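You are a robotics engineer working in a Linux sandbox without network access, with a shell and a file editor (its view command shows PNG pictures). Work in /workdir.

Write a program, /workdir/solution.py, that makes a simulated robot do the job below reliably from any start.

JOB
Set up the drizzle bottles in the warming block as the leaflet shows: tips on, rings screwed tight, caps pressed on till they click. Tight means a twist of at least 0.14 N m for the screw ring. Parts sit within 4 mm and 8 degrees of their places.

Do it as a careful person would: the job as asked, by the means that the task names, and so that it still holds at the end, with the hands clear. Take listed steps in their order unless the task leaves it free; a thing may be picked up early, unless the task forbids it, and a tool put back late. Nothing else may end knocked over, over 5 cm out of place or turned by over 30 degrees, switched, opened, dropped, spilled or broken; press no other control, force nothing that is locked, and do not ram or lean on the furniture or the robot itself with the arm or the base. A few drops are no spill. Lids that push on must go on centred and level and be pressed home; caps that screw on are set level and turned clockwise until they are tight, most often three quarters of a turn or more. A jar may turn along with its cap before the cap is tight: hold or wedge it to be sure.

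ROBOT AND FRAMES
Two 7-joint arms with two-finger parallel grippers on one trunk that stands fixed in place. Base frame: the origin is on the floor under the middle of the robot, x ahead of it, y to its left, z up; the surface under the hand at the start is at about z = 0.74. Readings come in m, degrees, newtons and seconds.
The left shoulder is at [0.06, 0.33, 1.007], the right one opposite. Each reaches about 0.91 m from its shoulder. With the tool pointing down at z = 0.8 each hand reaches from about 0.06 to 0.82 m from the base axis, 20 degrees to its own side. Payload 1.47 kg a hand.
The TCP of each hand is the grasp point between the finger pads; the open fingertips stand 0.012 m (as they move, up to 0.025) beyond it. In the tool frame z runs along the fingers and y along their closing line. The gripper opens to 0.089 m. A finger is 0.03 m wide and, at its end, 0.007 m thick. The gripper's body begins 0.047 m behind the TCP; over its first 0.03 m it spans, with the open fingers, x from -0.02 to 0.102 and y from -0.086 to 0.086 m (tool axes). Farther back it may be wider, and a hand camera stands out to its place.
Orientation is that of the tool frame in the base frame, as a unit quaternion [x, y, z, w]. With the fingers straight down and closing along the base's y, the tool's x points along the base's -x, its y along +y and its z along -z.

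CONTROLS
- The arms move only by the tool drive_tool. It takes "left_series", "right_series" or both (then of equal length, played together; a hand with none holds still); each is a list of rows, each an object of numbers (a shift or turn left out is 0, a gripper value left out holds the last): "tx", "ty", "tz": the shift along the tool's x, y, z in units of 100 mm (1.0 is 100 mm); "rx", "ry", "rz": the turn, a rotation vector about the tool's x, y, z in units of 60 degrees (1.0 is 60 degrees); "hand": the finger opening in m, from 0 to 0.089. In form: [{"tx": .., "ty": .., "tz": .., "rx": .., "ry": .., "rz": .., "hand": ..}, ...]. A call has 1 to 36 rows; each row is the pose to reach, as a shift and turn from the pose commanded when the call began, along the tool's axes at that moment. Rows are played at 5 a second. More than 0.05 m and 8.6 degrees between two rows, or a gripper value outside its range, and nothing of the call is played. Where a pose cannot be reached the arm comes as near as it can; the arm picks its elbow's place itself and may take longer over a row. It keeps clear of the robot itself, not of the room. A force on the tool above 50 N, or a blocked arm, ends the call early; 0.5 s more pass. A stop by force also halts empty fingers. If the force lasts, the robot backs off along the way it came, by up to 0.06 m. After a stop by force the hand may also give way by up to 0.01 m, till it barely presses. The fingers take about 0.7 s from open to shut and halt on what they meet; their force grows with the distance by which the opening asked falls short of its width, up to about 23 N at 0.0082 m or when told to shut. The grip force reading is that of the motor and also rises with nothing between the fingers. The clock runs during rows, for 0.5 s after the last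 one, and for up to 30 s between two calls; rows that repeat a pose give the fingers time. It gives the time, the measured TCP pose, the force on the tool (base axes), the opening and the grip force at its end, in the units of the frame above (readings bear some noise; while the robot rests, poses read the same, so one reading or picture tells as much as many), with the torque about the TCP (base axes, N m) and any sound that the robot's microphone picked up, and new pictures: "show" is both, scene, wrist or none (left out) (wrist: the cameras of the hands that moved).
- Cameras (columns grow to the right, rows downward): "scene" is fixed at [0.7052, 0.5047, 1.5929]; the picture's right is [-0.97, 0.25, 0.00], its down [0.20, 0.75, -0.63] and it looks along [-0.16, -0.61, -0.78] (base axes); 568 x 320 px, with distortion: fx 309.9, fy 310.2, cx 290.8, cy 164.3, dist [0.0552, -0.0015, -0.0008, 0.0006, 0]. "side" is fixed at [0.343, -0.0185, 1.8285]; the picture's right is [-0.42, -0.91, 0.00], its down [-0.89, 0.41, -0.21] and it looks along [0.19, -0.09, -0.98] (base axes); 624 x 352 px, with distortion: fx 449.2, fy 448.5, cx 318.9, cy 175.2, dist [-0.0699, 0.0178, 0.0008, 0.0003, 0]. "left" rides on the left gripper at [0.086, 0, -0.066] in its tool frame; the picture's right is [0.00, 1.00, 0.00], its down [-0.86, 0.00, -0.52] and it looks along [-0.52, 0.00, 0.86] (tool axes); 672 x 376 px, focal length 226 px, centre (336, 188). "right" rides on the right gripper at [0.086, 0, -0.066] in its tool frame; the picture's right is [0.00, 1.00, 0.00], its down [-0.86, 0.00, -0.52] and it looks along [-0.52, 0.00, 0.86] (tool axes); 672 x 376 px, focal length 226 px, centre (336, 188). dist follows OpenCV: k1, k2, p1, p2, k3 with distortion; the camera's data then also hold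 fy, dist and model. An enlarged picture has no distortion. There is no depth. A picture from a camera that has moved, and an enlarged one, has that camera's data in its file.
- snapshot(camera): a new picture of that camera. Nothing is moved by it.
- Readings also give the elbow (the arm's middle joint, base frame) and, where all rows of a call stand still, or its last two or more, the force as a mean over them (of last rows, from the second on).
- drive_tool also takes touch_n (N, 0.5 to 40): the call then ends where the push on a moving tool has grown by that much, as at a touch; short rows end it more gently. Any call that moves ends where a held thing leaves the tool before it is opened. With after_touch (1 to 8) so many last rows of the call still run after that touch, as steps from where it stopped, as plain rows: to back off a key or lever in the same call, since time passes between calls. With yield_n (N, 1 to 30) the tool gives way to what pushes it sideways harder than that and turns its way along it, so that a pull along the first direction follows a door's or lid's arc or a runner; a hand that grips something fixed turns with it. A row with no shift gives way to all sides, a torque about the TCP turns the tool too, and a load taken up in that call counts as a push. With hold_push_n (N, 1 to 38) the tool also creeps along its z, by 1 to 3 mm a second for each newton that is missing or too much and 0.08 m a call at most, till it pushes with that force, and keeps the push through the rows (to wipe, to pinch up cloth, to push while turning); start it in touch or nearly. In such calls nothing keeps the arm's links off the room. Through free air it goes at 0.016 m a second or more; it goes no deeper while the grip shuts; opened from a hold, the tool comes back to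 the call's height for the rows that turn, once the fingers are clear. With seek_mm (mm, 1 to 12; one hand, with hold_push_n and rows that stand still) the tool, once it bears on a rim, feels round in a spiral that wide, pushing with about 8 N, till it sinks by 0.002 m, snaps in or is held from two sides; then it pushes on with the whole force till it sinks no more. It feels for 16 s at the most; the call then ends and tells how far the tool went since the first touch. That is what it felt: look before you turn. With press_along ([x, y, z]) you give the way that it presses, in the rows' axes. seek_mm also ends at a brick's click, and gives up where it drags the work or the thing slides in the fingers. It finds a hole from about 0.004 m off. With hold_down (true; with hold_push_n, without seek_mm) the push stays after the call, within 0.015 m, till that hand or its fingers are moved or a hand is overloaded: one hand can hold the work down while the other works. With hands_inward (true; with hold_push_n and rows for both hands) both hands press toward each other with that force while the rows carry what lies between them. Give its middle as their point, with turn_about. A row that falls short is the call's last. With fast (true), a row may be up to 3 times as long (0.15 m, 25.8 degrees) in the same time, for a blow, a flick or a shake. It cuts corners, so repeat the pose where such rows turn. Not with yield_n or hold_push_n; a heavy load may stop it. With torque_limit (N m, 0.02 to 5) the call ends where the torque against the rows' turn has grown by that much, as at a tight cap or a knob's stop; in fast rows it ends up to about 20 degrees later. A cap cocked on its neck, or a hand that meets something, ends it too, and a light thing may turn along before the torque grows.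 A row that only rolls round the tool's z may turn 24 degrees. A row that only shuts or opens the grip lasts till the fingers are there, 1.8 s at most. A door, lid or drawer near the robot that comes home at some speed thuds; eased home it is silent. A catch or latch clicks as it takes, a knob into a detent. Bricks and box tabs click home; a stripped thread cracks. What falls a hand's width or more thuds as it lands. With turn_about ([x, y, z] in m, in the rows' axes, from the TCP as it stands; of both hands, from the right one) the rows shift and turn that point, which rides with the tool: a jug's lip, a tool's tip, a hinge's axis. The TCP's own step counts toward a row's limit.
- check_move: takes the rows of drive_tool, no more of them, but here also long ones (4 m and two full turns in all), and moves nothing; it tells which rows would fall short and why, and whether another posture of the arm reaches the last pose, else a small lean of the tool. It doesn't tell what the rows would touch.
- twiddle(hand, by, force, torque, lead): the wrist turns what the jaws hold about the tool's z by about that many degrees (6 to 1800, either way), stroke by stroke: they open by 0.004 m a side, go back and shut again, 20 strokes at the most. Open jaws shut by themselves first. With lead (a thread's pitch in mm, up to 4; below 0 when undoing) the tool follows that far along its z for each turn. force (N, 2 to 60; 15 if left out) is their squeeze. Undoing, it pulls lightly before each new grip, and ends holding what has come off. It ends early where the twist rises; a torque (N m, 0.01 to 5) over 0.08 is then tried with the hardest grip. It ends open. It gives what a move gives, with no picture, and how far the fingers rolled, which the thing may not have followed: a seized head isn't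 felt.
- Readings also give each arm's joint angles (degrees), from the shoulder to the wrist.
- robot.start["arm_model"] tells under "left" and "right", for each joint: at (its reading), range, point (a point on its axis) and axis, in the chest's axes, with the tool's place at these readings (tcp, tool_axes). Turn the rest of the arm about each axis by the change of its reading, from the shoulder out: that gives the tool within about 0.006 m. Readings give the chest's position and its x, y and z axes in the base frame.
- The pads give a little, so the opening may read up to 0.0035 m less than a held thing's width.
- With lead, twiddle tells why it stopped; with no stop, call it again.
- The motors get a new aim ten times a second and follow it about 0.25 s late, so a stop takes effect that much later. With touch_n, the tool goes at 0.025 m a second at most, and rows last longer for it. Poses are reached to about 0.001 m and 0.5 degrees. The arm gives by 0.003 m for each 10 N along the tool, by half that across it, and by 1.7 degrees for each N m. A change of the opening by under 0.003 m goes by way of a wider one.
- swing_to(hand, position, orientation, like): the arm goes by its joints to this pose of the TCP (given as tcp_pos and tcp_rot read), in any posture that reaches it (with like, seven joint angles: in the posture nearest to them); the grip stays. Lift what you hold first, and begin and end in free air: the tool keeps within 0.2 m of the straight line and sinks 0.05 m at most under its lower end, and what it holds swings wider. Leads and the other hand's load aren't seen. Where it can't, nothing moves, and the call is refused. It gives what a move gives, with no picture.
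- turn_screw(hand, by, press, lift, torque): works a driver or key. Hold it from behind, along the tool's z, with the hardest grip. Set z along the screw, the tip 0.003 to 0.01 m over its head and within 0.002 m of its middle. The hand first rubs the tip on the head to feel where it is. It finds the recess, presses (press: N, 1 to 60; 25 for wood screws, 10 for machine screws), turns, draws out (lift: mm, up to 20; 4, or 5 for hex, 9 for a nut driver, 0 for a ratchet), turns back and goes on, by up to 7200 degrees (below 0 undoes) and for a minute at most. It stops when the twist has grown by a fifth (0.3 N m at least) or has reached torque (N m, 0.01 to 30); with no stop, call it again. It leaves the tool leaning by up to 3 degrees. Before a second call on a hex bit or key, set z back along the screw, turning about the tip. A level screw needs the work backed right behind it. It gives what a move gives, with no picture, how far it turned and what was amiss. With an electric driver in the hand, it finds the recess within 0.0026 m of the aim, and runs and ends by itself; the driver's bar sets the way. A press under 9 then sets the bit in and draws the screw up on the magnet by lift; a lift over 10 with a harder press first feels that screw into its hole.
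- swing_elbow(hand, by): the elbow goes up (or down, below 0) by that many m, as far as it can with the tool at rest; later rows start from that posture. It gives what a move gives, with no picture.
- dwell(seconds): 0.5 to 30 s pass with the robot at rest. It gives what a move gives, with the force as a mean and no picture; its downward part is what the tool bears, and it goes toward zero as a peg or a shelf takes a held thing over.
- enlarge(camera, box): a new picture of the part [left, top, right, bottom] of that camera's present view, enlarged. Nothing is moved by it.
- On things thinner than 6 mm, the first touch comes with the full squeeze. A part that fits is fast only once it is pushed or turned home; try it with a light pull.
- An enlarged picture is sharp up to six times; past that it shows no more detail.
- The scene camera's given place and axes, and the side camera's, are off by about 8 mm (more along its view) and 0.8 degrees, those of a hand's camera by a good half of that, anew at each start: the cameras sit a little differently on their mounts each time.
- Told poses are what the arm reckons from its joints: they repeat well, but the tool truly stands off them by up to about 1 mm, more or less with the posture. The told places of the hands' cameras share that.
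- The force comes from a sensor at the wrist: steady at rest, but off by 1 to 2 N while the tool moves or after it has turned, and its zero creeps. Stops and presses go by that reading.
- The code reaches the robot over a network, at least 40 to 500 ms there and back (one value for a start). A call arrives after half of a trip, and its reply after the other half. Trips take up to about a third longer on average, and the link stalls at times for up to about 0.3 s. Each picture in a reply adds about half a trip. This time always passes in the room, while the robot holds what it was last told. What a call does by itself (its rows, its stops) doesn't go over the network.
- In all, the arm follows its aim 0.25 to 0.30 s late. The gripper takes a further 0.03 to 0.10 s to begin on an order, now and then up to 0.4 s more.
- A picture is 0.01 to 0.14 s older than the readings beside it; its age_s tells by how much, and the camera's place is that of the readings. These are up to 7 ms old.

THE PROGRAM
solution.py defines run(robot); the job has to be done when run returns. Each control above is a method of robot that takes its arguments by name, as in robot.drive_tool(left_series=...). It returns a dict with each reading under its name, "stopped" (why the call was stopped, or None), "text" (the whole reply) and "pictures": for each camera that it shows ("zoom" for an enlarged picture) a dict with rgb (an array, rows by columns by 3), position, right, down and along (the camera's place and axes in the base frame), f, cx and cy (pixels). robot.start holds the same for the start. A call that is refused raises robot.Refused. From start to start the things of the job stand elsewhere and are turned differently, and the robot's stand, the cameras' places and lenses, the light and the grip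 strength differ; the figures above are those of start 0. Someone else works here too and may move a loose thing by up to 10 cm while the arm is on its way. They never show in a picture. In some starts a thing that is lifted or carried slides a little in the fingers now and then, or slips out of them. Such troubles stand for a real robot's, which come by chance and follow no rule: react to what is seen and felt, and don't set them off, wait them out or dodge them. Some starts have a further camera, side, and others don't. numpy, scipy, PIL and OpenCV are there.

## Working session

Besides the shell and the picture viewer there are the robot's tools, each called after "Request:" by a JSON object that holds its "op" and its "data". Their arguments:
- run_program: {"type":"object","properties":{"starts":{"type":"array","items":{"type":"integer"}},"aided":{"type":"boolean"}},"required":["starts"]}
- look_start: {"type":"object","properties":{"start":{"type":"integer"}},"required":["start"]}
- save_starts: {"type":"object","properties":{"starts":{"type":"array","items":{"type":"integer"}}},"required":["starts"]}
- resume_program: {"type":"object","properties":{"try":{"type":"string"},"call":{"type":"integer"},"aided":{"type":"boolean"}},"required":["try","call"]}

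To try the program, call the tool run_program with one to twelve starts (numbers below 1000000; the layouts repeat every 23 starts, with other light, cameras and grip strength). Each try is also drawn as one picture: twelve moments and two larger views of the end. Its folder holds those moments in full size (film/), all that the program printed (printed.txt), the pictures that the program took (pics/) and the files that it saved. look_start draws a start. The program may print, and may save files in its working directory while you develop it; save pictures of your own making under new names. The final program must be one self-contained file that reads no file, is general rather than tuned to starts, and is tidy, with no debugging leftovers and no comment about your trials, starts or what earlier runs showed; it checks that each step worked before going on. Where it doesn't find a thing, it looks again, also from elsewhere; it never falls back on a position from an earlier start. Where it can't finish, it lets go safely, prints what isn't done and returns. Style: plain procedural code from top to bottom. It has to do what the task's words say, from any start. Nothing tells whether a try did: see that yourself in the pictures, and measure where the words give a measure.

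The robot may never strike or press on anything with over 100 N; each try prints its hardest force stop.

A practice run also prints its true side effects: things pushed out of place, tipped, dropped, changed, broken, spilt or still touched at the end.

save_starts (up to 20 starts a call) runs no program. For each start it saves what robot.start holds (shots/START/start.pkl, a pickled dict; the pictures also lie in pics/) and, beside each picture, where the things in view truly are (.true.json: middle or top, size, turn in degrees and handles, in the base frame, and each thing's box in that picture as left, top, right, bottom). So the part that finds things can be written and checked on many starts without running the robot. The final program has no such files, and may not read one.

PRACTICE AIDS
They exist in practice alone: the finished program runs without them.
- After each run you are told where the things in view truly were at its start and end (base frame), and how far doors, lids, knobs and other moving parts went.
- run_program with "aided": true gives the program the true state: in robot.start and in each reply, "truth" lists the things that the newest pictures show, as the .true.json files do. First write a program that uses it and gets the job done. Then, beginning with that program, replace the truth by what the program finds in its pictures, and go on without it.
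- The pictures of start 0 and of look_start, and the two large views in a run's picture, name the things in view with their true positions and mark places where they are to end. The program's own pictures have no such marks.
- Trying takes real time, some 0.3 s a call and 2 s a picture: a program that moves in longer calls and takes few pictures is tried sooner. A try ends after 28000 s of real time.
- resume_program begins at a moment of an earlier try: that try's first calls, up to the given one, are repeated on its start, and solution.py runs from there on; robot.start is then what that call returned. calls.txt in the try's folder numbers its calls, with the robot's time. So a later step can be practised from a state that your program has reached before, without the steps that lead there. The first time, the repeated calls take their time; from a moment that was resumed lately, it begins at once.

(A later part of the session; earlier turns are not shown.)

Request:
{"op": "run_program", "data": {"starts": [26,29,30,33,43,44,32,35,36,41], "aided": true}}

```text
start 26: the program ran to its end; ended at 1249 s after 550 calls; force stops 0; side effects: none; picture: runs/015_start26/film.png
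truly, at the start (base frame, m): drizzle bottle middle [0.764, -0.025, 0.812], turned 135.0 degrees; piping tip middle [0.474, -0.151, 0.76], turned 163.0 degrees; drizzle bottle middle [0.636, 0.402, 0.812], turned 171.0 degrees; piping tip middle [0.547, -0.065, 0.772], turned -76.0 degrees; drizzle bottle middle [0.745, 0.33, 0.812], turned 84.0 degrees; piping tip middle [0.779, -0.231, 0.772], turned 115.0 degrees; screw ring middle [0.504, 0.136, 0.75], turned -162.0 degrees; tip cap middle [0.71, -0.235, 0.761], turned 26.0 degrees; screw ring middle [0.688, -0.315, 0.75], turned 5.0 degrees; tip cap middle [0.684, 0.069, 0.761], turned 172.0 degrees; screw ring middle [0.61, -0.232, 0.762], turned 111.0 degrees; tip cap middle [0.632, -0.158, 0.761], turned -18.0 degrees; warming block middle [0.615, 0.08, 0.78], turned -90.0 degrees; drizzle set parts board middle [0.675, 0.08, 0.746], turned -90.0 degrees
truly, at the end (base frame, m): drizzle bottle middle [0.614, 0.156, 0.826], turned 91.0 degrees; piping tip middle [0.615, 0.079, 0.899], turned -152.0 degrees; drizzle bottle middle [0.614, 0.08, 0.826], turned -179.0 degrees; piping tip middle [0.614, 0.156, 0.899], turned -49.0 degrees; drizzle bottle middle [0.615, 0.005, 0.826], turned -1.0 degrees; piping tip middle [0.615, 0.005, 0.899], turned 157.0 degrees; screw ring middle [0.615, 0.005, 0.874], turned 150.0 degrees; tip cap middle [0.615, 0.005, 0.92], turned 56.0 degrees; screw ring middle [0.614, 0.08, 0.874], turned -25.0 degrees; tip cap middle [0.615, 0.079, 0.92], turned -178.0 degrees; screw ring middle [0.614, 0.156, 0.874], turned -144.0 degrees; tip cap middle [0.614, 0.156, 0.92], turned -92.0 degrees
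Setback: a tip isn't where it was seen
All three bottles are set up.

start 29: the program ran to its end; ended at 1753 s after 792 calls; force stops 0; side effects: none; picture: runs/015_start29/film.png
truly, at the start (base frame, m): drizzle bottle middle [0.427, 0.236, 0.8], turned 121.0 degrees; piping tip middle [0.586, -0.317, 0.76], turned 118.0 degrees; drizzle bottle middle [0.482, 0.154, 0.812], turned 138.0 degrees; piping tip middle [0.605, -0.259, 0.772], turned -177.0 degrees; drizzle bottle middle [0.675, 0.215, 0.812], turned 6.0 degrees; piping tip middle [0.742, 0.036, 0.772], turned -56.0 degrees; screw ring middle [0.642, -0.052, 0.762], turned 95.0 degrees; tip cap middle [0.755, -0.195, 0.761], turned -116.0 degrees; screw ring middle [0.489, 0.024, 0.762], turned 179.0 degrees; tip cap middle [0.456, -0.091, 0.749], turned -24.0 degrees; screw ring middle [0.711, -0.236, 0.762], turned -101.0 degrees; tip cap middle [0.757, -0.138, 0.761], turned 15.0 degrees; warming block middle [0.565, 0.08, 0.78], turned -90.0 degrees; drizzle set parts board middle [0.625, 0.08, 0.746], turned -90.0 degrees
truly, at the end (base frame, m): drizzle bottle middle [0.565, 0.156, 0.826], turned 2.0 degrees; piping tip middle [0.566, 0.156, 0.899], turned -180.0 degrees; drizzle bottle middle [0.565, 0.08, 0.826], turned -180.0 degrees; piping tip middle [0.565, 0.005, 0.899], turned 77.0 degrees; drizzle bottle middle [0.565, 0.004, 0.826], turned -90.0 degrees; piping tip middle [0.565, 0.08, 0.899], turned -73.0 degrees; screw ring middle [0.565, 0.08, 0.874], turned -147.0 degrees; tip cap middle [0.565, 0.08, 0.92], turned -84.0 degrees; screw ring middle [0.565, 0.156, 0.874], turned -104.0 degrees; tip cap middle [0.566, 0.156, 0.92], turned -159.0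 degrees; screw ring middle [0.565, 0.004, 0.874], turned -27.0 degrees; tip cap middle [0.565, 0.005, 0.92], turned 44.0 degrees
Setback: a ring didn't go home
Setback: the right arm stopped on its way: stopped (right hand): the held thing left the tool; the commanded pose is now the measured one
Setback: a ring isn't where it was seen
Setback: a ring isn't where it was seen
All three bottles are set up.

start 30: the program ran to its end; ended at 1278 s after 553 calls; force stops 0; side effects: none; picture: runs/015_start30/film.png
truly, at the start (base frame, m): drizzle bottle middle [0.523, 0.255, 0.812], turned -39.0 degrees; piping tip middle [0.744, -0.216, 0.772], turned 115.0 degrees; drizzle bottle middle [0.739, 0.281, 0.812], turned 39.0 degrees; piping tip middle [0.67, -0.271, 0.772], turned 96.0 degrees; drizzle bottle middle [0.616, 0.266, 0.812], turned 105.0 degrees; piping tip middle [0.691, -0.14, 0.772], turned 81.0 degrees; screw ring middle [0.427, 0.017, 0.75], turned -113.0 degrees; tip cap middle [0.631, 0.092, 0.761], turned -4.0 degrees; screw ring middle [0.499, -0.164, 0.762], turned 63.0 degrees; tip cap middle [0.432, -0.15, 0.749], turned -123.0 degrees; screw ring middle [0.743, -0.028, 0.762], turned -32.0 degrees; tip cap middle [0.635, -0.193, 0.761], turned 33.0 degrees; warming block middle [0.565, 0.08, 0.78], turned -90.0 degrees; drizzle set parts board middle [0.625, 0.08, 0.746], turned -90.0 degrees
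truly, at the end (base frame, m): drizzle bottle middle [0.566, 0.156, 0.826], turned 0.0 degrees; piping tip middle [0.565, 0.005, 0.899], turned -156.0 degrees; drizzle bottle middle [0.565, 0.08, 0.826], turned 91.0 degrees; piping tip middle [0.565, 0.08, 0.899], turned 63.0 degrees; drizzle bottle middle [0.564, 0.004, 0.826], turned 180.0 degrees; piping tip middle [0.566, 0.156, 0.899], turned 64.0 degrees; screw ring middle [0.566, 0.156, 0.874], turned 115.0 degrees; tip cap middle [0.565, 0.08, 0.92], turned 25.0 degrees; screw ring middle [0.565, 0.08, 0.874], turned 123.0 degrees; tip cap middle [0.566, 0.156, 0.92], turned 147.0 degrees; screw ring middle [0.564, 0.004, 0.874], turned -121.0 degrees; tip cap middle [0.565, 0.005, 0.92], turned 153.0 degrees
Setback: a tip didn't go home
Setback: a cap wasn't grasped
All three bottles are set up.

start 33: the program ran to its end; ended at 1155 s after 473 calls; force stops 0; side effects: none; picture: runs/015_start33/film.png
truly, at the start (base frame, m): drizzle bottle middle [0.648, 0.214, 0.812], turned 109.0 degrees; piping tip middle [0.43, -0.095, 0.76], turned 68.0 degrees; drizzle bottle middle [0.673, 0.119, 0.812], turned 149.0 degrees; piping tip middle [0.452, 0.031, 0.76], turned -135.0 degrees; drizzle bottle middle [0.651, 0.045, 0.812], turned 40.0 degrees; piping tip middle [0.734, -0.219, 0.772], turned 24.0 degrees; screw ring middle [0.483, -0.168, 0.762], turned -164.0 degrees; tip cap middle [0.736, -0.072, 0.761], turned 57.0 degrees; screw ring middle [0.697, -0.313, 0.75], turned 13.0 degrees; tip cap middle [0.747, -0.004, 0.761], turned 132.0 degrees; screw ring middle [0.455, -0.241, 0.75], turned -161.0 degrees; tip cap middle [0.51, -0.285, 0.761], turned -127.0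 degrees; warming block middle [0.565, 0.08, 0.78], turned -90.0 degrees; drizzle set parts board middle [0.625, 0.08, 0.746], turned -90.0 degrees
truly, at the end (base frame, m): drizzle bottle middle [0.565, 0.156, 0.826], turned -89.0 degrees; piping tip middle [0.565, 0.081, 0.899], turned 177.0 degrees; drizzle bottle middle [0.565, 0.08, 0.826], turned -90.0 degrees; piping tip middle [0.564, 0.156, 0.899], turned -101.0 degrees; drizzle bottle middle [0.565, 0.005, 0.826], turned -89.0 degrees; piping tip middle [0.566, 0.005, 0.899], turned 116.0 degrees; screw ring middle [0.565, 0.156, 0.874], turned 77.0 degrees; tip cap middle [0.565, 0.081, 0.92], turned 71.0 degrees; screw ring middle [0.565, 0.08, 0.874], turned -150.0 degrees; tip cap middle [0.564, 0.156, 0.92], turned 162.0 degrees; screw ring middle [0.565, 0.005, 0.874], turned -27.0 degrees; tip cap middle [0.566, 0.005, 0.92], turned 12.0 degrees
All three bottles are set up.

start 43: the program ran to its end; ended at 1069 s after 457 calls; force stops 0; side effects: none; picture: runs/015_start43/film.png
truly, at the start (base frame, m): drizzle bottle middle [0.424, 0.007, 0.8], turned 78.0 degrees; piping tip middle [0.496, -0.305, 0.772], turned 94.0 degrees; drizzle bottle middle [0.706, 0.038, 0.812], turned 50.0 degrees; piping tip middle [0.758, -0.245, 0.772], turned 77.0 degrees; drizzle bottle middle [0.579, 0.17, 0.812], turned -56.0 degrees; piping tip middle [0.451, -0.377, 0.76], turned 31.0 degrees; screw ring middle [0.733, -0.361, 0.762], turned 14.0 degrees; tip cap middle [0.688, -0.406, 0.749], turned -118.0 degrees; screw ring middle [0.744, -0.082, 0.762], turned 44.0 degrees; tip cap middle [0.576, -0.412, 0.749], turned -173.0 degrees; screw ring middle [0.451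, -0.118, 0.75], turned 75.0 degrees; tip cap middle [0.583, -0.295, 0.761], turned -164.0 degrees; warming block middle [0.565, -0.02, 0.78], turned -90.0 degrees; drizzle set parts board middle [0.625, -0.02, 0.746], turned -90.0 degrees
truly, at the end (base frame, m): drizzle bottle middle [0.565, 0.056, 0.826], turned -90.0 degrees; piping tip middle [0.565, 0.056, 0.899], turned 138.0 degrees; drizzle bottle middle [0.565, -0.02, 0.826], turned 1.0 degrees; piping tip middle [0.565, -0.021, 0.899], turned 108.0 degrees; drizzle bottle middle [0.565, -0.096, 0.826], turned -89.0 degrees; piping tip middle [0.565, -0.096, 0.899], turned -1.0 degrees; screw ring middle [0.565, -0.096, 0.874], turned 120.0 degrees; tip cap middle [0.565, -0.096, 0.92], turned -133.0 degrees; screw ring middle [0.565, -0.02, 0.874], turned -106.0 degrees; tip cap middle [0.565, 0.056, 0.92], turned 97.0 degrees; screw ring middle [0.565, 0.056, 0.874], turned -75.0 degrees; tip cap middle [0.565, -0.021, 0.92], turned 107.0 degrees; truffle middle [0.5, 0.683, 0.748], turned 36.0 degrees
All three bottles are set up.

start 44: the program ran to its end; ended at 1090 s after 482 calls; force stops 0; side effects: none; picture: runs/015_start44/film.png
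truly, at the start (base frame, m): drizzle bottle middle [0.661, 0.311, 0.812], turned -174.0 degrees; piping tip middle [0.507, -0.17, 0.76], turned 102.0 degrees; drizzle bottle middle [0.752, 0.226, 0.812], turned 87.0 degrees; piping tip middle [0.536, 0.115, 0.772], turned -34.0 degrees; drizzle bottle middle [0.555, 0.295, 0.812], turned 47.0 degrees; piping tip middle [0.528, -0.111, 0.772], turned 162.0 degrees; screw ring middle [0.501, -0.253, 0.75], turned 63.0 degrees; tip cap middle [0.715, -0.027, 0.761], turned 124.0 degrees; screw ring middle [0.77, 0.059, 0.762], turned -24.0 degrees; tip cap middle [0.5, -0.056, 0.749], turned 91.0 degrees; screw ring middle [0.61, -0.284, 0.762], turned -176.0 degrees; tip cap middle [0.703, -0.162, 0.761], turned -35.0 degrees; warming block middle [0.615, 0.08, 0.78], turned -90.0 degrees; drizzle set parts board middle [0.675, 0.08, 0.746], turned -90.0 degrees
truly, at the end (base frame, m): drizzle bottle middle [0.615, 0.156, 0.826], turned 91.0 degrees; piping tip middle [0.615, 0.004, 0.899], turned 134.0 degrees; drizzle bottle middle [0.615, 0.08, 0.826], turned -179.0 degrees; piping tip middle [0.616, 0.156, 0.899], turned -112.0 degrees; drizzle bottle middle [0.615, 0.004, 0.826], turned -88.0 degrees; piping tip middle [0.615, 0.08, 0.899], turned 179.0 degrees; screw ring middle [0.615, 0.004, 0.874], turned 170.0 degrees; tip cap middle [0.615, 0.08, 0.92], turned 143.0 degrees; screw ring middle [0.615, 0.156, 0.874], turned 97.0 degrees; tip cap middle [0.616, 0.156, 0.92], turned -90.0 degrees; screw ring middle [0.615, 0.08, 0.874], turned -40.0 degrees; tip cap middle [0.615, 0.004, 0.92], turned -78.0 degrees
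All three bottles are set up.

start 32: the program ran to its end; ended at 1266 s after 521 calls; force stops 0; side effects: none; picture: runs/015_start32/film.png
truly, at the start (base frame, m): drizzle bottle middle [0.62, 0.447, 0.762], turned 16.0 degrees; piping tip middle [0.651, -0.289, 0.772], turned -72.0 degrees; drizzle bottle middle [0.369, 0.17, 0.762], turned 171.0 degrees; piping tip middle [0.712, -0.412, 0.76], turned -57.0 degrees; drizzle bottle middle [0.381, 0.285, 0.762], turned 74.0 degrees; piping tip middle [0.728, -0.32, 0.772], turned -133.0 degrees; screw ring middle [0.663, -0.344, 0.762], turned -80.0 degrees; tip cap middle [0.749, 0.045, 0.761], turned 125.0 degrees; screw ring middle [0.477, -0.403, 0.756], turned 31.0 degrees; tip cap middle [0.67, 0.017, 0.761], turned 78.0 degrees; screw ring middle [0.484, -0.119, 0.762], turned 167.0 degrees; tip cap middle [0.624, -0.153, 0.761], turned 90.0 degrees; warming block middle [0.565, -0.02, 0.78], turned -90.0 degrees
truly, at the end (base frame, m): drizzle bottle middle [0.565, 0.057, 0.826], turned -180.0 degrees; piping tip middle [0.565, -0.02, 0.899], turned -101.0 degrees; drizzle bottle middle [0.565, -0.02, 0.826], turned -179.0 degrees; piping tip middle [0.565, 0.057, 0.899], turned 178.0 degrees; drizzle bottle middle [0.565, -0.095, 0.826], turned 91.0 degrees; piping tip middle [0.565, -0.096, 0.899], turned 48.0 degrees; screw ring middle [0.565, -0.02, 0.874], turned -148.0 degrees; tip cap middle [0.565, -0.02, 0.92], turned 112.0 degrees; screw ring middle [0.565, -0.095, 0.874], turned -128.0 degrees; tip cap middle [0.565, 0.057, 0.92], turned 123.0 degrees; screw ring middle [0.565, 0.057, 0.874], turned -98.0 degrees; truffle middle [0.5, 0.683, 0.748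], turned 36.0 degrees
Setback: the seat for a bottle doesn't look as it should
All three bottles are set up.

start 35: the program ran to its end; ended at 1287 s after 507 calls; force stops 0; side effects: none; picture: runs/015_start35/film.png
truly, at the start (base frame, m): drizzle bottle middle [0.651, 0.392, 0.762], turned -138.0 degrees; piping tip middle [0.676, -0.052, 0.772], turned 58.0 degrees; drizzle bottle middle [0.513, 0.099, 0.812], turned 132.0 degrees; piping tip middle [0.639, -0.003, 0.772], turned 45.0 degrees; drizzle bottle middle [0.672, 0.164, 0.812], turned -50.0 degrees; piping tip middle [0.535, -0.23, 0.772], turned 164.0 degrees; screw ring middle [0.465, -0.256, 0.758], turned -107.0 degrees; tip cap middle [0.433, -0.029, 0.749], turned -30.0 degrees; screw ring middle [0.604, -0.409, 0.762], turned -2.0 degrees; tip cap middle [0.719, -0.419, 0.761], turned -104.0 degrees; screw ring middle [0.439, -0.145, 0.75], turned -135.0 degrees; tip cap middle [0.476, -0.306, 0.761], turned -18.0 degrees; warming block middle [0.565, -0.07, 0.78], turned -90.0 degrees; drizzle set parts board middle [0.625, -0.07, 0.746], turned -90.0 degrees
truly, at the end (base frame, m): drizzle bottle middle [0.565, 0.006, 0.826], turned -89.0 degrees; piping tip middle [0.566, -0.146, 0.899], turned 44.0 degrees; drizzle bottle middle [0.565, -0.069, 0.826], turned 90.0 degrees; piping tip middle [0.566, 0.006, 0.899], turned 14.0 degrees; drizzle bottle middle [0.566, -0.146, 0.826], turned -90.0 degrees; piping tip middle [0.565, -0.069, 0.899], turned 177.0 degrees; screw ring middle [0.565, 0.006, 0.874], turned 101.0 degrees; tip cap middle [0.566, 0.006, 0.92], turned -75.0 degrees; screw ring middle [0.566, -0.146, 0.874], turned -91.0 degrees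; tip cap middle [0.566, -0.146, 0.92], turned 61.0 degrees; screw ring middle [0.565, -0.069, 0.874], turned 150.0 degrees; tip cap middle [0.565, -0.069, 0.92], turned 26.0 degrees; truffle middle [0.5, 0.633, 0.748], turned 36.0 degrees; chocolate heart middle [0.477, 0.713, 0.74], turned -90.0 degrees
All three bottles are set up.

start 36: the program ran to its end; ended at 1166 s after 495 calls; force stops 0; side effects: none; picture: runs/015_start36/film.png
truly, at the start (base frame, m): drizzle bottle middle [0.694, 0.254, 0.812], turned 49.0 degrees; piping tip middle [0.539, -0.271, 0.748], turned 102.0 degrees; drizzle bottle middle [0.649, 0.101, 0.812], turned 96.0 degrees; piping tip middle [0.731, -0.246, 0.772], turned -6.0 degrees; drizzle bottle middle [0.836, 0.125, 0.812], turned -139.0 degrees; piping tip middle [0.709, -0.311, 0.772], turned -17.0 degrees; screw ring middle [0.599, -0.429, 0.762], turned 104.0 degrees; tip cap middle [0.549, -0.401, 0.749], turned 147.0 degrees; screw ring middle [0.794, -0.04, 0.762], turned 88.0 degrees; tip cap middle [0.635, -0.371, 0.761], turned 66.0 degrees; screw ring middle [0.854, -0.147, 0.762], turned -169.0 degrees; tip cap middle [0.553, -0.363, 0.749], turned 46.0 degrees; warming block middle [0.665, -0.07, 0.78], turned -90.0 degrees
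truly, at the end (base frame, m): drizzle bottle middle [0.666, 0.006, 0.826], turned 1.0 degrees; piping tip middle [0.665, -0.145, 0.899], turned -38.0 degrees; drizzle bottle middle [0.665, -0.07, 0.826], turned 92.0 degrees; piping tip middle [0.665, -0.07, 0.899], turned 150.0 degrees; drizzle bottle middle [0.665, -0.145, 0.826], turned -89.0 degrees; piping tip middle [0.666, 0.006, 0.899], turned 28.0 degrees; screw ring middle [0.665, -0.145, 0.874], turned 134.0 degrees; tip cap middle [0.665, -0.07, 0.92], turned 147.0 degrees; screw ring middle [0.665, -0.07, 0.874], turned 24.0 degrees; tip cap middle [0.665, -0.145, 0.92], turned 159.0 degrees; screw ring middle [0.666, 0.006, 0.874], turned -64.0 degrees; tip cap middle [0.666, 0.006, 0.92], turned -126.0 degrees
All three bottles are set up.

start 41: the program ran to its end; ended at 1433 s after 593 calls; force stops 0; side effects: none; picture: runs/015_start41/film.png
truly, at the start (base frame, m): drizzle bottle middle [0.638, 0.443, 0.812], turned 5.0 degrees; piping tip middle [0.808, -0.096, 0.772], turned -113.0 degrees; drizzle bottle middle [0.828, 0.191, 0.812], turned 19.0 degrees; piping tip middle [0.741, 0.17, 0.772], turned -16.0 degrees; drizzle bottle middle [0.476, 0.363, 0.762], turned 91.0 degrees; piping tip middle [0.651, -0.329, 0.76], turned -139.0 degrees; screw ring middle [0.541, 0.093, 0.75], turned 42.0 degrees; tip cap middle [0.749, -0.12, 0.761], turned 72.0 degrees; screw ring middle [0.527, -0.068, 0.75], turned -57.0 degrees; tip cap middle [0.544, -0.006, 0.749], turned 98.0 degrees; screw ring middle [0.774, -0.284, 0.762], turned 27.0 degrees; tip cap middle [0.691, -0.104, 0.761], turned 104.0 degrees; warming block middle [0.665, 0.08, 0.78], turned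 -90.0 degrees; drizzle set parts board middle [0.725, 0.08, 0.746], turned -90.0 degrees
truly, at the end (base frame, m): drizzle bottle middle [0.665, 0.156, 0.826], turned 0.0 degrees; piping tip middle [0.666, 0.006, 0.899], turned -129.0 degrees; drizzle bottle middle [0.664, 0.08, 0.826], turned -89.0 degrees; piping tip middle [0.665, 0.156, 0.899], turned 179.0 degrees; drizzle bottle middle [0.665, 0.005, 0.826], turned -90.0 degrees; piping tip middle [0.664, 0.081, 0.899], turned 164.0 degrees; screw ring middle [0.664, 0.08, 0.874], turned -33.0 degrees; tip cap middle [0.666, 0.006, 0.92], turned 73.0 degrees; screw ring middle [0.665, 0.156, 0.874], turned 63.0 degrees; tip cap middle [0.665, 0.156, 0.92], turned 128.0 degrees; screw ring middle [0.665, 0.005, 0.874], turned -124.0 degrees; tip cap middle [0.664, 0.081, 0.92], turned 74.0 degrees
Setback: a tip wasn't grasped
Setback: the right arm stopped on its way: stopped (right hand): the held thing left the tool; the commanded pose is now the measured one
All three bottles are set up.
```

```bash
cd /workdir; for s in 26 29 30 32 41; do echo "== $s"; grep -B9 -A3 SETBACK runs/015_start$s/log.txt | cut -c1-175; done; grep -h "LEANT\|ODD\|REFUSED\|NO WAY\|tip_shows" runs/015_*/log.txt | cut -c1-220 | head -20; tail -8 runs/015_start32/log.txt
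```

```text
== 26
 298.8    close #41 0.62 moved[ 0.2  0.3 -1.1]  err[-0.7  2.  -2.3] tilt 0/0
 301.5    plan right w0 c1.4 pick10 b10
 309.9    held [('right', 0.0208)]
 309.9 SEAT tip right 0 c0.0
 315.7    seat #43 True moved[-0.9  2.5 -1.4] 0.54 err[-0.8  0.7 -2.2] tilt 0/0
 315.7    grip #45 0.69 moved[-0.3  1.   0.3] turned1.5 prior err[-1.4  0.3 -2.5] tilt 0/1 fit err[-1.7  1.3 -2.2] tilt 1/1
 322.7    feel short 5.6 F[-0.5, -0.4, 0.3] open 0.0208 touch
 328.6    inspect #46 0.63 0.2 moved[0.4 0.6] err[-1.1  1.6 -2. ] tilt 0/0
 328.6 TAKE tip  [ 473. -149.  759.] t0 left w1 c0.8 pick0 b0
 345.3 SETBACK a tip isn't where it was seen
 397.7 survey ['pink', 'white', 'dark'] block [614.5  78.6 807.2] cpu32
 397.7     ring  0.64 [ 687. -313.  749.] t0 err[-0.6  1.8 -0.7] tilt 0/0
 397.7     ring  0.62 [ 609. -230.  763.] t0 err[-1.1  2.   0.8] tilt 0/0
== 29
 459.6    close #62 0.77 moved[ 0.5 -0.6 -0.2]  err[ 0.8 -0.6 -1. ] tilt 0/0
 463.2    plan right w0 c-0.6 pick0 b0
 470.7    STOPPED drive_tool stopped in row 4 (right hand): the held thing left the tool; the commanded pose is now the measured one
 473.1    held [('right', 0.0)]
 473.1 SEAT ring right 0 c0.1
 480.7    tip_shows 0.39
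 480.7    seat #64 True moved[-0.8  0.3  0.3] 0.34 err[ 1.  -0.4 -0.7] tilt 0/0
 480.7    grip #66 0.03 moved[0. 0. 0.] turned0.0 prior err[ 43.5 -30.3 194.5] tilt 0/0 fit err[ 43.5 -30.3 194.5] tilt 0/0
 485.9    feel short 19.9 F[-0.2, -0.2, 0.8] open 0.0 touch
 487.2 SETBACK a ring didn't go home
 527.4 survey ['pink', 'white', 'dark'] block [566.6  79.5 806.6] cpu19
 527.4     ring  0.50 [638. -38. 762.] t0 err[ 1.5 -0.8  0.3] tilt 0/0
 527.4     ring  0.49 [488.  24. 764.] t0 err[-0.6 -0.1  1.7] tilt 0/0
--
 601.6 REVIEW 0
 630.6    inspect #89 0.62 0.6 moved[0.1 0. ] err[ 0.1 -0.4 -0.1] tilt 0/0
 630.6 TAKE ring  [ 713. -236.  761.] t0 right w0 c0.2 pick0 b0
 648.3    close #91 0.79 moved[-1.4 -0.1 -0. ]  err[ 0.6 -0.4 -1.4] tilt 0/0
 651.9    plan right w0 c-1.3 pick0 b0
 660.3    held [('right', 0.0352)]
 660.3 SEAT ring right 0 c0.1
 662.5    STOPPED swing_to stopped (right hand): the held thing left the tool; the commanded pose is now the measured one
 662.5    heard thud
 665.8 SETBACK the right arm stopped on its way: stopped (right hand): the held thing left the tool; the commanded pose is now the measured one
 711.9 survey ['pink', 'white', 'dark'] block [566.6  79.5 806.6] cpu19
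 711.9     ring  0.60 [637. -38. 762.] t0 err[ 1.4 -1.5 -0.1] tilt 0/0
 711.9     ring  0.52 [491.  24. 762.] t0 err[ 1.8 -0.  -0.2] tilt 0/0
--
 787.0     ring  0.59 [625. -73. 769.] t90 err[ 1.7 -1.8 -1.3] tilt 90/90
 787.0     ring  0.57 [638. -38. 762.] t0 err[ 1.5 -1.2 -0.3] tilt 0/0
 787.0     ring  0.52 [488.  24. 764.] t13 err[-1.1  0.5  1.6] tilt 13/0
 787.0     cap  0.74 [ 757. -195.  760.] t0 err[ 2.   0.2 -0.6] tilt 0/0
 787.0     cap  0.73 [ 759. -138.  760.] t0 err[ 1.7  0.1 -0.7] tilt 0/0
 787.0     cap  0.53 [457. -91. 748.] t0 err[ 0.6 -0.2 -0.5] tilt 0/0
 787.0 REVIEW 0
 814.0    inspect #115 0.61 -0.5 moved[-0.4  0.8] err[-0.4  0.4 -1.2] tilt 0/0
 814.0 TAKE ring  [625. -73. 769.] t90 right w0 c4.5 pick60 b-30
 829.4 SETBACK a ring isn't where it was seen
 874.9 survey ['pink', 'white', 'dark'] block [566.6  79.5 806.6] cpu19
 874.9     ring  0.52 [638. -38. 761.] t0 err[ 1.9 -0.8 -1. ] tilt 0/0
 874.9     ring  0.50 [490.  24. 764.] t0 err[ 0.5 -0.5  2.2] tilt 0/0
 874.9     ring  0.47 [625. -72. 768.] t90 err[ 2.2 -1.  -2.4] tilt 90/90
 874.9     cap  0.75 [ 759. -138.  760.] t0 err[ 2.  -0.1 -0.6] tilt 0/0
 874.9     cap  0.71 [458. -92. 749.] t0 err[ 1.7 -0.7 -0.4] tilt 0/0
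 874.9     cap  0.71 [ 757. -195.  761.] t0 err[ 2.1  0.1 -0.1] tilt 0/0
 874.9 TAKE ring  [625. -72. 768.] t90 right wNone c7.6 pick25 b-110
 911.9 SETBACK a ring isn't where it was seen
 962.7 survey ['pink', 'white', 'dark'] block [566.6  79.5 806.6] cpu20
 962.7     ring  0.57 [489.  23. 764.] t0 err[ 0.3 -0.8  2.1] tilt 0/0
 962.7     ring  0.50 [638. -39. 762.] t11 err[ 1.7 -2.2 -0.2] tilt 11/0
== 30
 288.7    inspect #39 0.48 0.3 moved[-0.5 -0.4] err[-0.9 -1.3 -0.9] tilt 0/0
 288.7 TAKE tip  [ 742. -215.  772.] t0 right w0 c1.3 pick0 b0
 307.6    close #41 0.61 moved[ 1.3 -0.6 -0.7]  err[-0.5  0.2 -0.9] tilt 0/0
 310.6    plan right w0 c0.1 pick0 b0
 319.4    held [('right', 0.0208)]
 319.4 SEAT tip right 0 c0.1
 325.8    seat #43 True moved[-0.1  1.2  0.8] 0.34 err[-1.2 -0.1 -0.4] tilt 1/0
 325.8    grip #45 0.71 moved[-0.8 -0.8 -0. ] turned0.8 prior err[-0.7  1.1 -1.4] tilt 1/1 fit err[-1.5  0.3 -1.5] tilt 1/1
 333.2    feel short 9.7 F[-0.4, 0.1, -0.1] open 0.0208 touch
 334.5 SETBACK a tip didn't go home
 336.2 SEAT tip right 0 c0.1
 343.8    seat #46 True moved[ 0.7 -0.4 -0. ] 0.48 err[-0.9 -0.5 -0.4] tilt 0/0
 343.8    grip #48 0.70 moved[-0.1 -1.2 -0. ] turned0.5 prior err[ 0.   0.2 -0.9] tilt 0/1 fit err[-0.  -1.  -0.9] tilt 0/1
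--
1138.0    tip_shows 0.39
1138.0    seat #107 True moved[ 0.1 -1.1  0.4] 0.32 err[-1.4 -1.3 -0.1] tilt 1/0
1138.0    grip #109 0.65 moved[-0.4 -1.1 -0.9] turned0.4 prior err[-0.1 -0.7 -0.5] tilt 0/0 fit err[-0.5 -1.8 -1.4] tilt 0/0
1143.5    heard snap
1146.1    feel short 5.0 F[-0.1, 0.2, 0.5] open 0.014 touch
1152.5    inspect #110 0.67 -1.1 moved[ 0.2 -0.6] err[-1.  -1.4 -1.1] tilt 0/0
1152.5 TAKE cap  [381. -80. 749.] t0 left w1 c0.5 pick0 b0
1160.1    close #112 0.75 moved[-0.9 -0.7 -0.1]  err[-2.2 -0.6 -0.1] tilt 0/0
1163.2    plan left w1 c-0.9 pick0 b0
1173.5 SETBACK a cap wasn't grasped
1222.5 survey ['pink', 'white', 'dark'] block [563.7  79.2 806.8] cpu5
1222.5     cap  0.58 [ 358. -162.  750.] t0 err[-0.6  1.4  0.6] tilt 0/0
1222.5 TAKE cap  [ 358. -162.  750.] t0 left w1 c0.9 pick0 b0
== 32
 210.0    grip #29 0.48 moved[ 1.9  2.2 -1.5] turned3.9 prior err[-0.5 -1.2 -0. ] tilt 0/4 fit err[ 1.4  0.9 -1.5] tilt 4/4
 221.9    feel short 5.3 F[0.1, 0.1, -0.3] open 0.0441 touch
 228.7    inspect #30 0.63 -0.2 moved[-0.2  0.5] err[ 0.7  1.7 -1.2] tilt 0/0
 228.7 TAKE bottle pink [382. 286. 763.] t90 right w0 c5.1 pick10 b80
 242.0    close #32 0.64 moved[ 0.6  0.5 -2.8] pink err[ 1.4  1.4 -1.9] tilt 90/90
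 245.2    plan right w0 c4.0 pick10 b80
 254.1    held [('right', 0.0441)]
 254.1 SEAT bottle right 0 c2.5
 264.4    seat #34 False moved[0. 0. 0.] 0.24 [566.  -18.9 807. ]
 264.4 SETBACK the seat for a bottle doesn't look as it should
 266.5 LAY bottle None
 282.4    feel short 3.9 F[0.2, -0.1, 0.1] open 0.0441 touch
 285.4 REVIEW 0
== 41
 292.0    held [('left', 0.044)]
 292.0 SEAT bottle left 1 c1.8
 301.2    seat #36 True moved[-0.1  0.2  0.1] 0.75 [665.2  80.2 808.4]
 301.2    grip #38 0.62 moved[-0.9 -0.5  0.2] turned0.1 prior err[ 1.1  1.2 -0.9] tilt 0/0 fit err[ 0.2  0.7 -0.7] tilt 0/0
 313.3    feel short 5.3 F[-0.1, 0.2, -0.3] open 0.044 touch
 319.7    inspect #39 0.51 -0.8 moved[-0.2  0.5] err[ 0.1 -0.4 -0.3] tilt 0/0
 319.7 TAKE tip  [809. -96. 772.] t0 right w0 c3.9 pick30 b30
 339.6    close #41 0.68 moved[ 0.3  0.1 -0.2]  err[ 1.   0.1 -0.7] tilt 0/0
 342.6    plan right w0 c2.4 pick30 b30
 353.5 SETBACK a tip wasn't grasped
 400.5 survey ['pink', 'white', 'dark'] block [665.2  80.2 808.4] cpu29
 400.5     ring  0.75 [ 778. -285.  754.] t14 err[ 3.9 -1.1 -7.6] tilt 14/0
 400.5     ring  0.68 [541.  93. 749.] t0 err[ 0.2  0.3 -0.9] tilt 0/0
--
 521.4    feel short 7.0 F[0.2, -0.1, 0.3] open 0.0208 touch
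 528.1    inspect #65 0.69 0.5 moved[0.2 0.3] err[ 0.4 -0.1 -0.7] tilt 0/0
 528.1 TAKE tip  [ 652. -328.  760.] t0 right w1 c2.8 pick20 b20
 540.6    close #67 0.68 moved[ 0.2 -1.1 -0.7]  err[ 0.9 -0.1 -1. ] tilt 0/0
 543.8    plan right w1 c1.6 pick20 b20
 552.8    held [('right', 0.0204)]
 552.8 SEAT tip right 1 c0.1
 554.3    heard thud
 555.7    STOPPED swing_to stopped (right hand): the held thing left the tool; the commanded pose is now the measured one
 556.6 SETBACK the right arm stopped on its way: stopped (right hand): the held thing left the tool; the commanded pose is now the measured one
 601.7 survey ['pink', 'white', 'dark'] block [665.2  80.2 808.4] cpu29
 601.7     ring  0.65 [ 775. -284.  761.] t0 err[ 1.   0.5 -0.7] tilt 0/0
 601.7     ring  0.64 [527. -68. 749.] t0 err[ 0.1 -0.4 -0.7] tilt 0/0
 320.7    tip_shows 0.39
 480.7    tip_shows 0.39
1038.7    tip_shows 0.27
1138.0    tip_shows 0.39
 198.2    REFUSED swing_to it found no way there; nothing moved
1121.5    tip_shows 0.4
 995.1    tip_shows 0.38
 228.4    REFUSED swing_to it found no way there; nothing moved
 236.6    REFUSED swing_to it found no way there; nothing moved
 180.0    REFUSED swing_to it found no way there; nothing moved
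 185.2    REFUSED swing_to it found no way there; nothing moved
 892.0    tip_shows 0.4
1010.0    tip_shows 0.34
1051.9    tip_shows 0.39
1238.7    held [('left', 0.0136)]
1238.7 SEAT cap left 2 c0.0
1245.6    seat #113 True moved[-0.3  0.1  0.3] 0.42 err[-0.4 -0.4  0.1] tilt 0/0
1245.6    grip #115 0.68 moved[-0.4  0.4 -0.6] turned0.4 prior err[ 0.2 -0.5  0.6] tilt 0/0 fit err[-0.2 -0.1 -0.1] tilt 1/0
1251.3    heard snap
1253.8    feel short 5.3 F[-0.3, 0.1, 0.8] open 0.0136 touch
1260.4    inspect #116 0.67 -0.6 moved[ 0.2 -0. ] err[-0.  -0.5 -0.5] tilt 0/0
1266.0 END [] cpu130 MB 337
```

View /workdir/runs/015_start32/film.png

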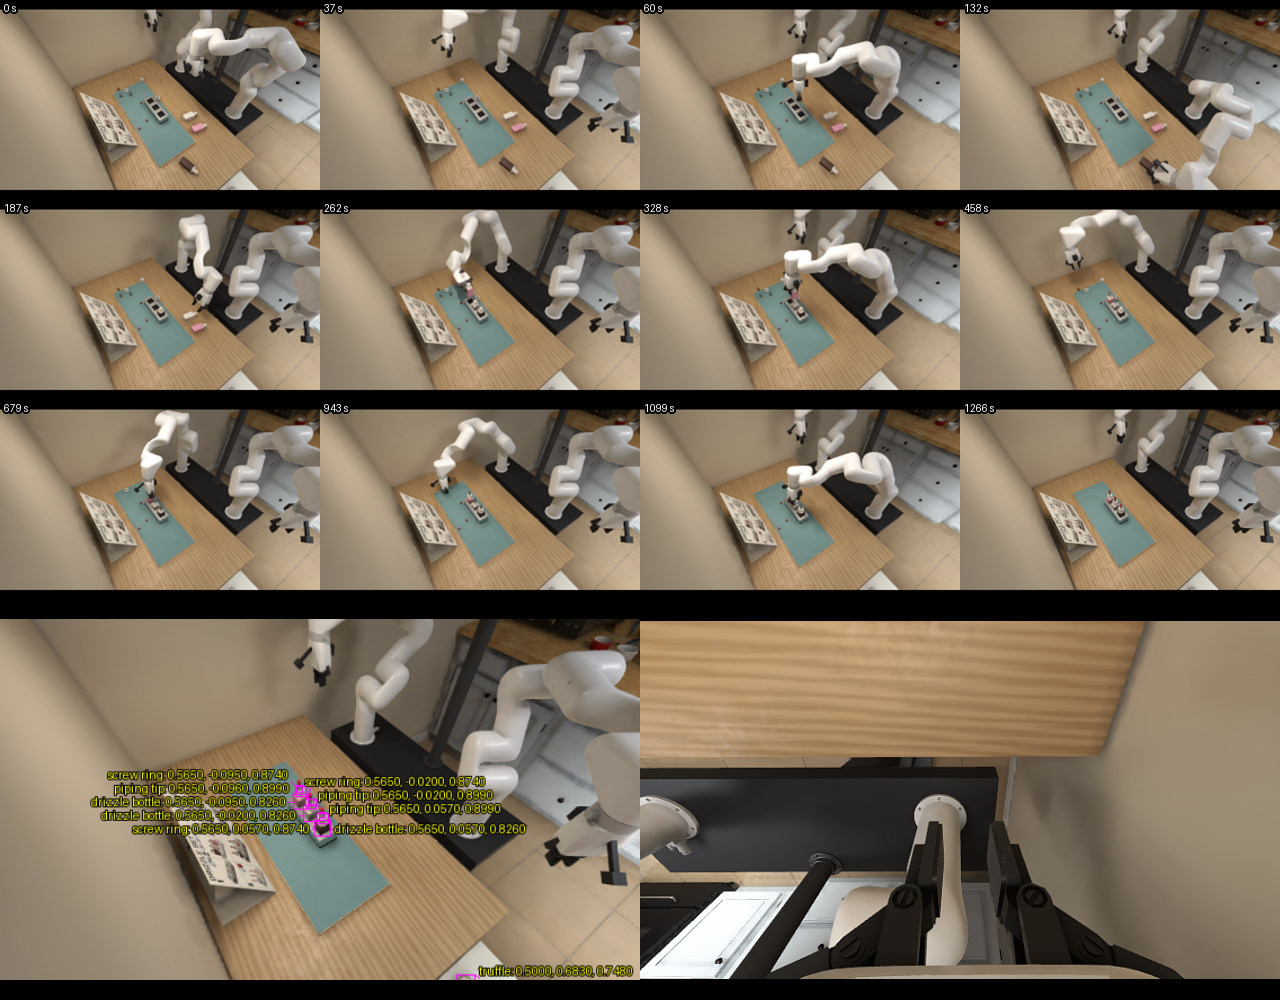

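```bash
cd /workdir; grep -A6 "SEAT cap" runs/015_start32/log.txt | grep "SEAT\|snap\|inspect"; for s in 26 29 30 32 33 35 36 41 43 44; do grep -H -B2 -A2 REFUSED runs/015_start$s/log.txt | cut -c1-175; done; echo; awk '$1>450 && $1<1130' runs/015_start29/log.txt | grep -v "   cap  0" | cut -c1-175
```

```text
1149.8 SEAT cap right 0 c0.0
1162.5    heard snap
1172.5    inspect #102 0.77 -0.7 moved[-0.5 -0.2] err[ 0.6  1.9 -1.6] tilt 0/0
1198.1 SEAT cap left 1 c0.1
1209.1    heard snap
1218.4    inspect #109 0.73 -0.2 moved[-0.6 -0.4] err[-0.3 -0.5  0.2] tilt 0/0
1238.7 SEAT cap left 2 c0.0
1251.3    heard snap
1260.4    inspect #116 0.67 -0.6 moved[ 0.2 -0. ] err[-0.  -0.5 -0.5] tilt 0/0
runs/015_start32/log.txt- 195.7    held [('right', 0.0441)]
runs/015_start32/log.txt- 195.7 SEAT bottle right 1 c2.1
runs/015_start32/log.txt: 198.2    REFUSED swing_to it found no way there; nothing moved
runs/015_start32/log.txt- 210.0    seat #27 True moved[ 0.9  1.9 -0.8] 0.65 [566.  -18.9 807. ]
runs/015_start32/log.txt- 210.0    grip #29 0.48 moved[ 1.9  2.2 -1.5] turned3.9 prior err[-0.5 -1.2 -0. ] tilt 0/4 fit err[ 1.4  0.9 -1.5] tilt 4/4
runs/015_start36/log.txt- 226.3    held [('left', 0.044)]
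runs/015_start36/log.txt- 226.3 SEAT bottle left 0 c1.1
runs/015_start36/log.txt: 228.4    REFUSED swing_to it found no way there; nothing moved
runs/015_start36/log.txt: 236.6    REFUSED swing_to it found no way there; nothing moved
runs/015_start36/log.txt- 249.0    seat #29 True moved[ 0.3  0.2 -0.9] 0.72 [664.3 -70.  807.6]
runs/015_start36/log.txt- 249.0    grip #31 0.68 moved[1.7 0.5 0.7] turned0.7 prior err[ 0.2 -0.8 -0.1] tilt 0/0 fit err[ 2.  -0.3  0.7] tilt 1/0
runs/015_start41/log.txt- 180.0    held [('left', 0.044)]
runs/015_start41/log.txt- 180.0 SEAT bottle left 0 c2.0
runs/015_start41/log.txt: 180.0    REFUSED swing_to it found no way there; nothing moved
runs/015_start41/log.txt: 185.2    REFUSED swing_to it found no way there; nothing moved
runs/015_start41/log.txt- 194.9    seat #22 True moved[-0.2  0.8  0. ] 0.85 [665.2  80.9 808.6]
runs/015_start41/log.txt- 194.9    grip #24 0.65 moved[0.7 0.8 0.5] turned0.5 prior err[ 0.6 -0.4  0.6] tilt 0/0 fit err[1.3 0.4 1.2] tilt 0/0

 459.6    close #62 0.77 moved[ 0.5 -0.6 -0.2]  err[ 0.8 -0.6 -1. ] tilt 0/0
 463.2    plan right w0 c-0.6 pick0 b0
 470.7    STOPPED drive_tool stopped in row 4 (right hand): the held thing left the tool; the commanded pose is now the measured one
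 473.1    held [('right', 0.0)]
 473.1 SEAT ring right 0 c0.1
 480.7    tip_shows 0.39
 480.7    seat #64 True moved[-0.8  0.3  0.3] 0.34 err[ 1.  -0.4 -0.7] tilt 0/0
 480.7    grip #66 0.03 moved[0. 0. 0.] turned0.0 prior err[ 43.5 -30.3 194.5] tilt 0/0 fit err[ 43.5 -30.3 194.5] tilt 0/0
 485.9    feel short 19.9 F[-0.2, -0.2, 0.8] open 0.0 touch
 487.2 SETBACK a ring didn't go home
 527.4 survey ['pink', 'white', 'dark'] block [566.6  79.5 806.6] cpu19
 527.4     ring  0.50 [638. -38. 762.] t0 err[ 1.5 -0.8  0.3] tilt 0/0
 527.4     ring  0.49 [488.  24. 764.] t0 err[-0.6 -0.1  1.7] tilt 0/0
 527.4 REVIEW 0
 553.7    inspect #77 0.08 None moved[0. 0.] err[ 75.8 -20.5 120.2] tilt 2/0
 601.6 survey ['pink', 'white', 'dark'] block [566.6  79.5 806.6] cpu20
 601.6     ring  0.57 [ 713. -236.  761.] t0 err[ 2.  -0.3 -1.4] tilt 0/0
 601.6     ring  0.56 [491.  24. 762.] t0 err[1.8 0.1 0.3] tilt 0/0
 601.6     ring  0.56 [637. -38. 761.] t0 err[ 0.9 -0.9 -0.9] tilt 0/0
 601.6 REVIEW 0
 630.6    inspect #89 0.62 0.6 moved[0.1 0. ] err[ 0.1 -0.4 -0.1] tilt 0/0
 630.6 TAKE ring  [ 713. -236.  761.] t0 right w0 c0.2 pick0 b0
 648.3    close #91 0.79 moved[-1.4 -0.1 -0. ]  err[ 0.6 -0.4 -1.4] tilt 0/0
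 651.9    plan right w0 c-1.3 pick0 b0
 660.3    held [('right', 0.0352)]
 660.3 SEAT ring right 0 c0.1
 662.5    STOPPED swing_to stopped (right hand): the held thing left the tool; the commanded pose is now the measured one
 662.5    heard thud
 665.8 SETBACK the right arm stopped on its way: stopped (right hand): the held thing left the tool; the commanded pose is now the measured one
 711.9 survey ['pink', 'white', 'dark'] block [566.6  79.5 806.6] cpu19
 711.9     ring  0.60 [637. -38. 762.] t0 err[ 1.4 -1.5 -0.1] tilt 0/0
 711.9     ring  0.52 [491.  24. 762.] t0 err[ 1.8 -0.  -0.2] tilt 0/0
 711.9 REVIEW 0
 739.4    inspect #103 0.06 None moved[0. 0.] err[ 75.4 -20.1 119.8] tilt 1/0
 787.0 survey ['pink', 'white', 'dark'] block [566.6  79.5 806.6] cpu18
 787.0     ring  0.59 [625. -73. 769.] t90 err[ 1.7 -1.8 -1.3] tilt 90/90
 787.0     ring  0.57 [638. -38. 762.] t0 err[ 1.5 -1.2 -0.3] tilt 0/0
 787.0     ring  0.52 [488.  24. 764.] t13 err[-1.1  0.5  1.6] tilt 13/0
 787.0 REVIEW 0
 814.0    inspect #115 0.61 -0.5 moved[-0.4  0.8] err[-0.4  0.4 -1.2] tilt 0/0
 814.0 TAKE ring  [625. -73. 769.] t90 right w0 c4.5 pick60 b-30
 829.4 SETBACK a ring isn't where it was seen
 874.9 survey ['pink', 'white', 'dark'] block [566.6  79.5 806.6] cpu19
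 874.9     ring  0.52 [638. -38. 761.] t0 err[ 1.9 -0.8 -1. ] tilt 0/0
 874.9     ring  0.50 [490.  24. 764.] t0 err[ 0.5 -0.5  2.2] tilt 0/0
 874.9     ring  0.47 [625. -72. 768.] t90 err[ 2.2 -1.  -2.4] tilt 90/90
 874.9 TAKE ring  [625. -72. 768.] t90 right wNone c7.6 pick25 b-110
 911.9 SETBACK a ring isn't where it was seen
 962.7 survey ['pink', 'white', 'dark'] block [566.6  79.5 806.6] cpu20
 962.7     ring  0.57 [489.  23. 764.] t0 err[ 0.3 -0.8  2.1] tilt 0/0
 962.7     ring  0.50 [638. -39. 762.] t11 err[ 1.7 -2.2 -0.2] tilt 11/0
 962.7     ring  0.44 [625. -72. 769.] t90 err[ 2.2 -0.9 -0.9] tilt 90/90
 962.7 TAKE ring  [625. -72. 769.] t90 right w0 c4.8 pick60 b-30
1000.4    close #141 0.59 moved[-0.7  0.3 -0.4]  err[ 1.5 -0.6 -1.3] tilt 90/90
1003.6    plan right w0 c3.5 pick60 b-30
1012.0    held [('right', 0.0352)]
1012.0 SEAT ring right 0 c0.1
1022.6    seat #143 True moved[ 0.2  0.3 -0.6] 0.52 err[-0.2  0.7 -1.3] tilt 1/0
1022.6    grip #145 0.73 moved[-0.  -1.1 -1.8] turned0.6 prior err[0.4 2.1 0.7] tilt 0/0 fit err[ 0.4  1.  -1.1] tilt 0/0
1032.3    feel short 6.3 F[-0.1, 0.1, 0.2] open 0.0352 touch
1038.7    tip_shows 0.27
1038.7    inspect #146 0.32 0.9 moved[ 0.3 -1.1] err[ 0.4 -1.3 -0.4] tilt 1/0
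1038.7 TIGHTEN 0
1053.9    inspect #148 0.38 0.8 moved[-0.6  0.9] err[-0.2 -0.4 -0.5] tilt 0/0
1062.6    twiddle 800.0 6 None None [0.5652, 0.0043, 0.8996] [0.1, -0.1, -0.5] -84.1
1114.8    twiddle 800.0 6 None None [0.5652, 0.0041, 0.8959] [0.5, 0.6, -0.3] -158.7
```

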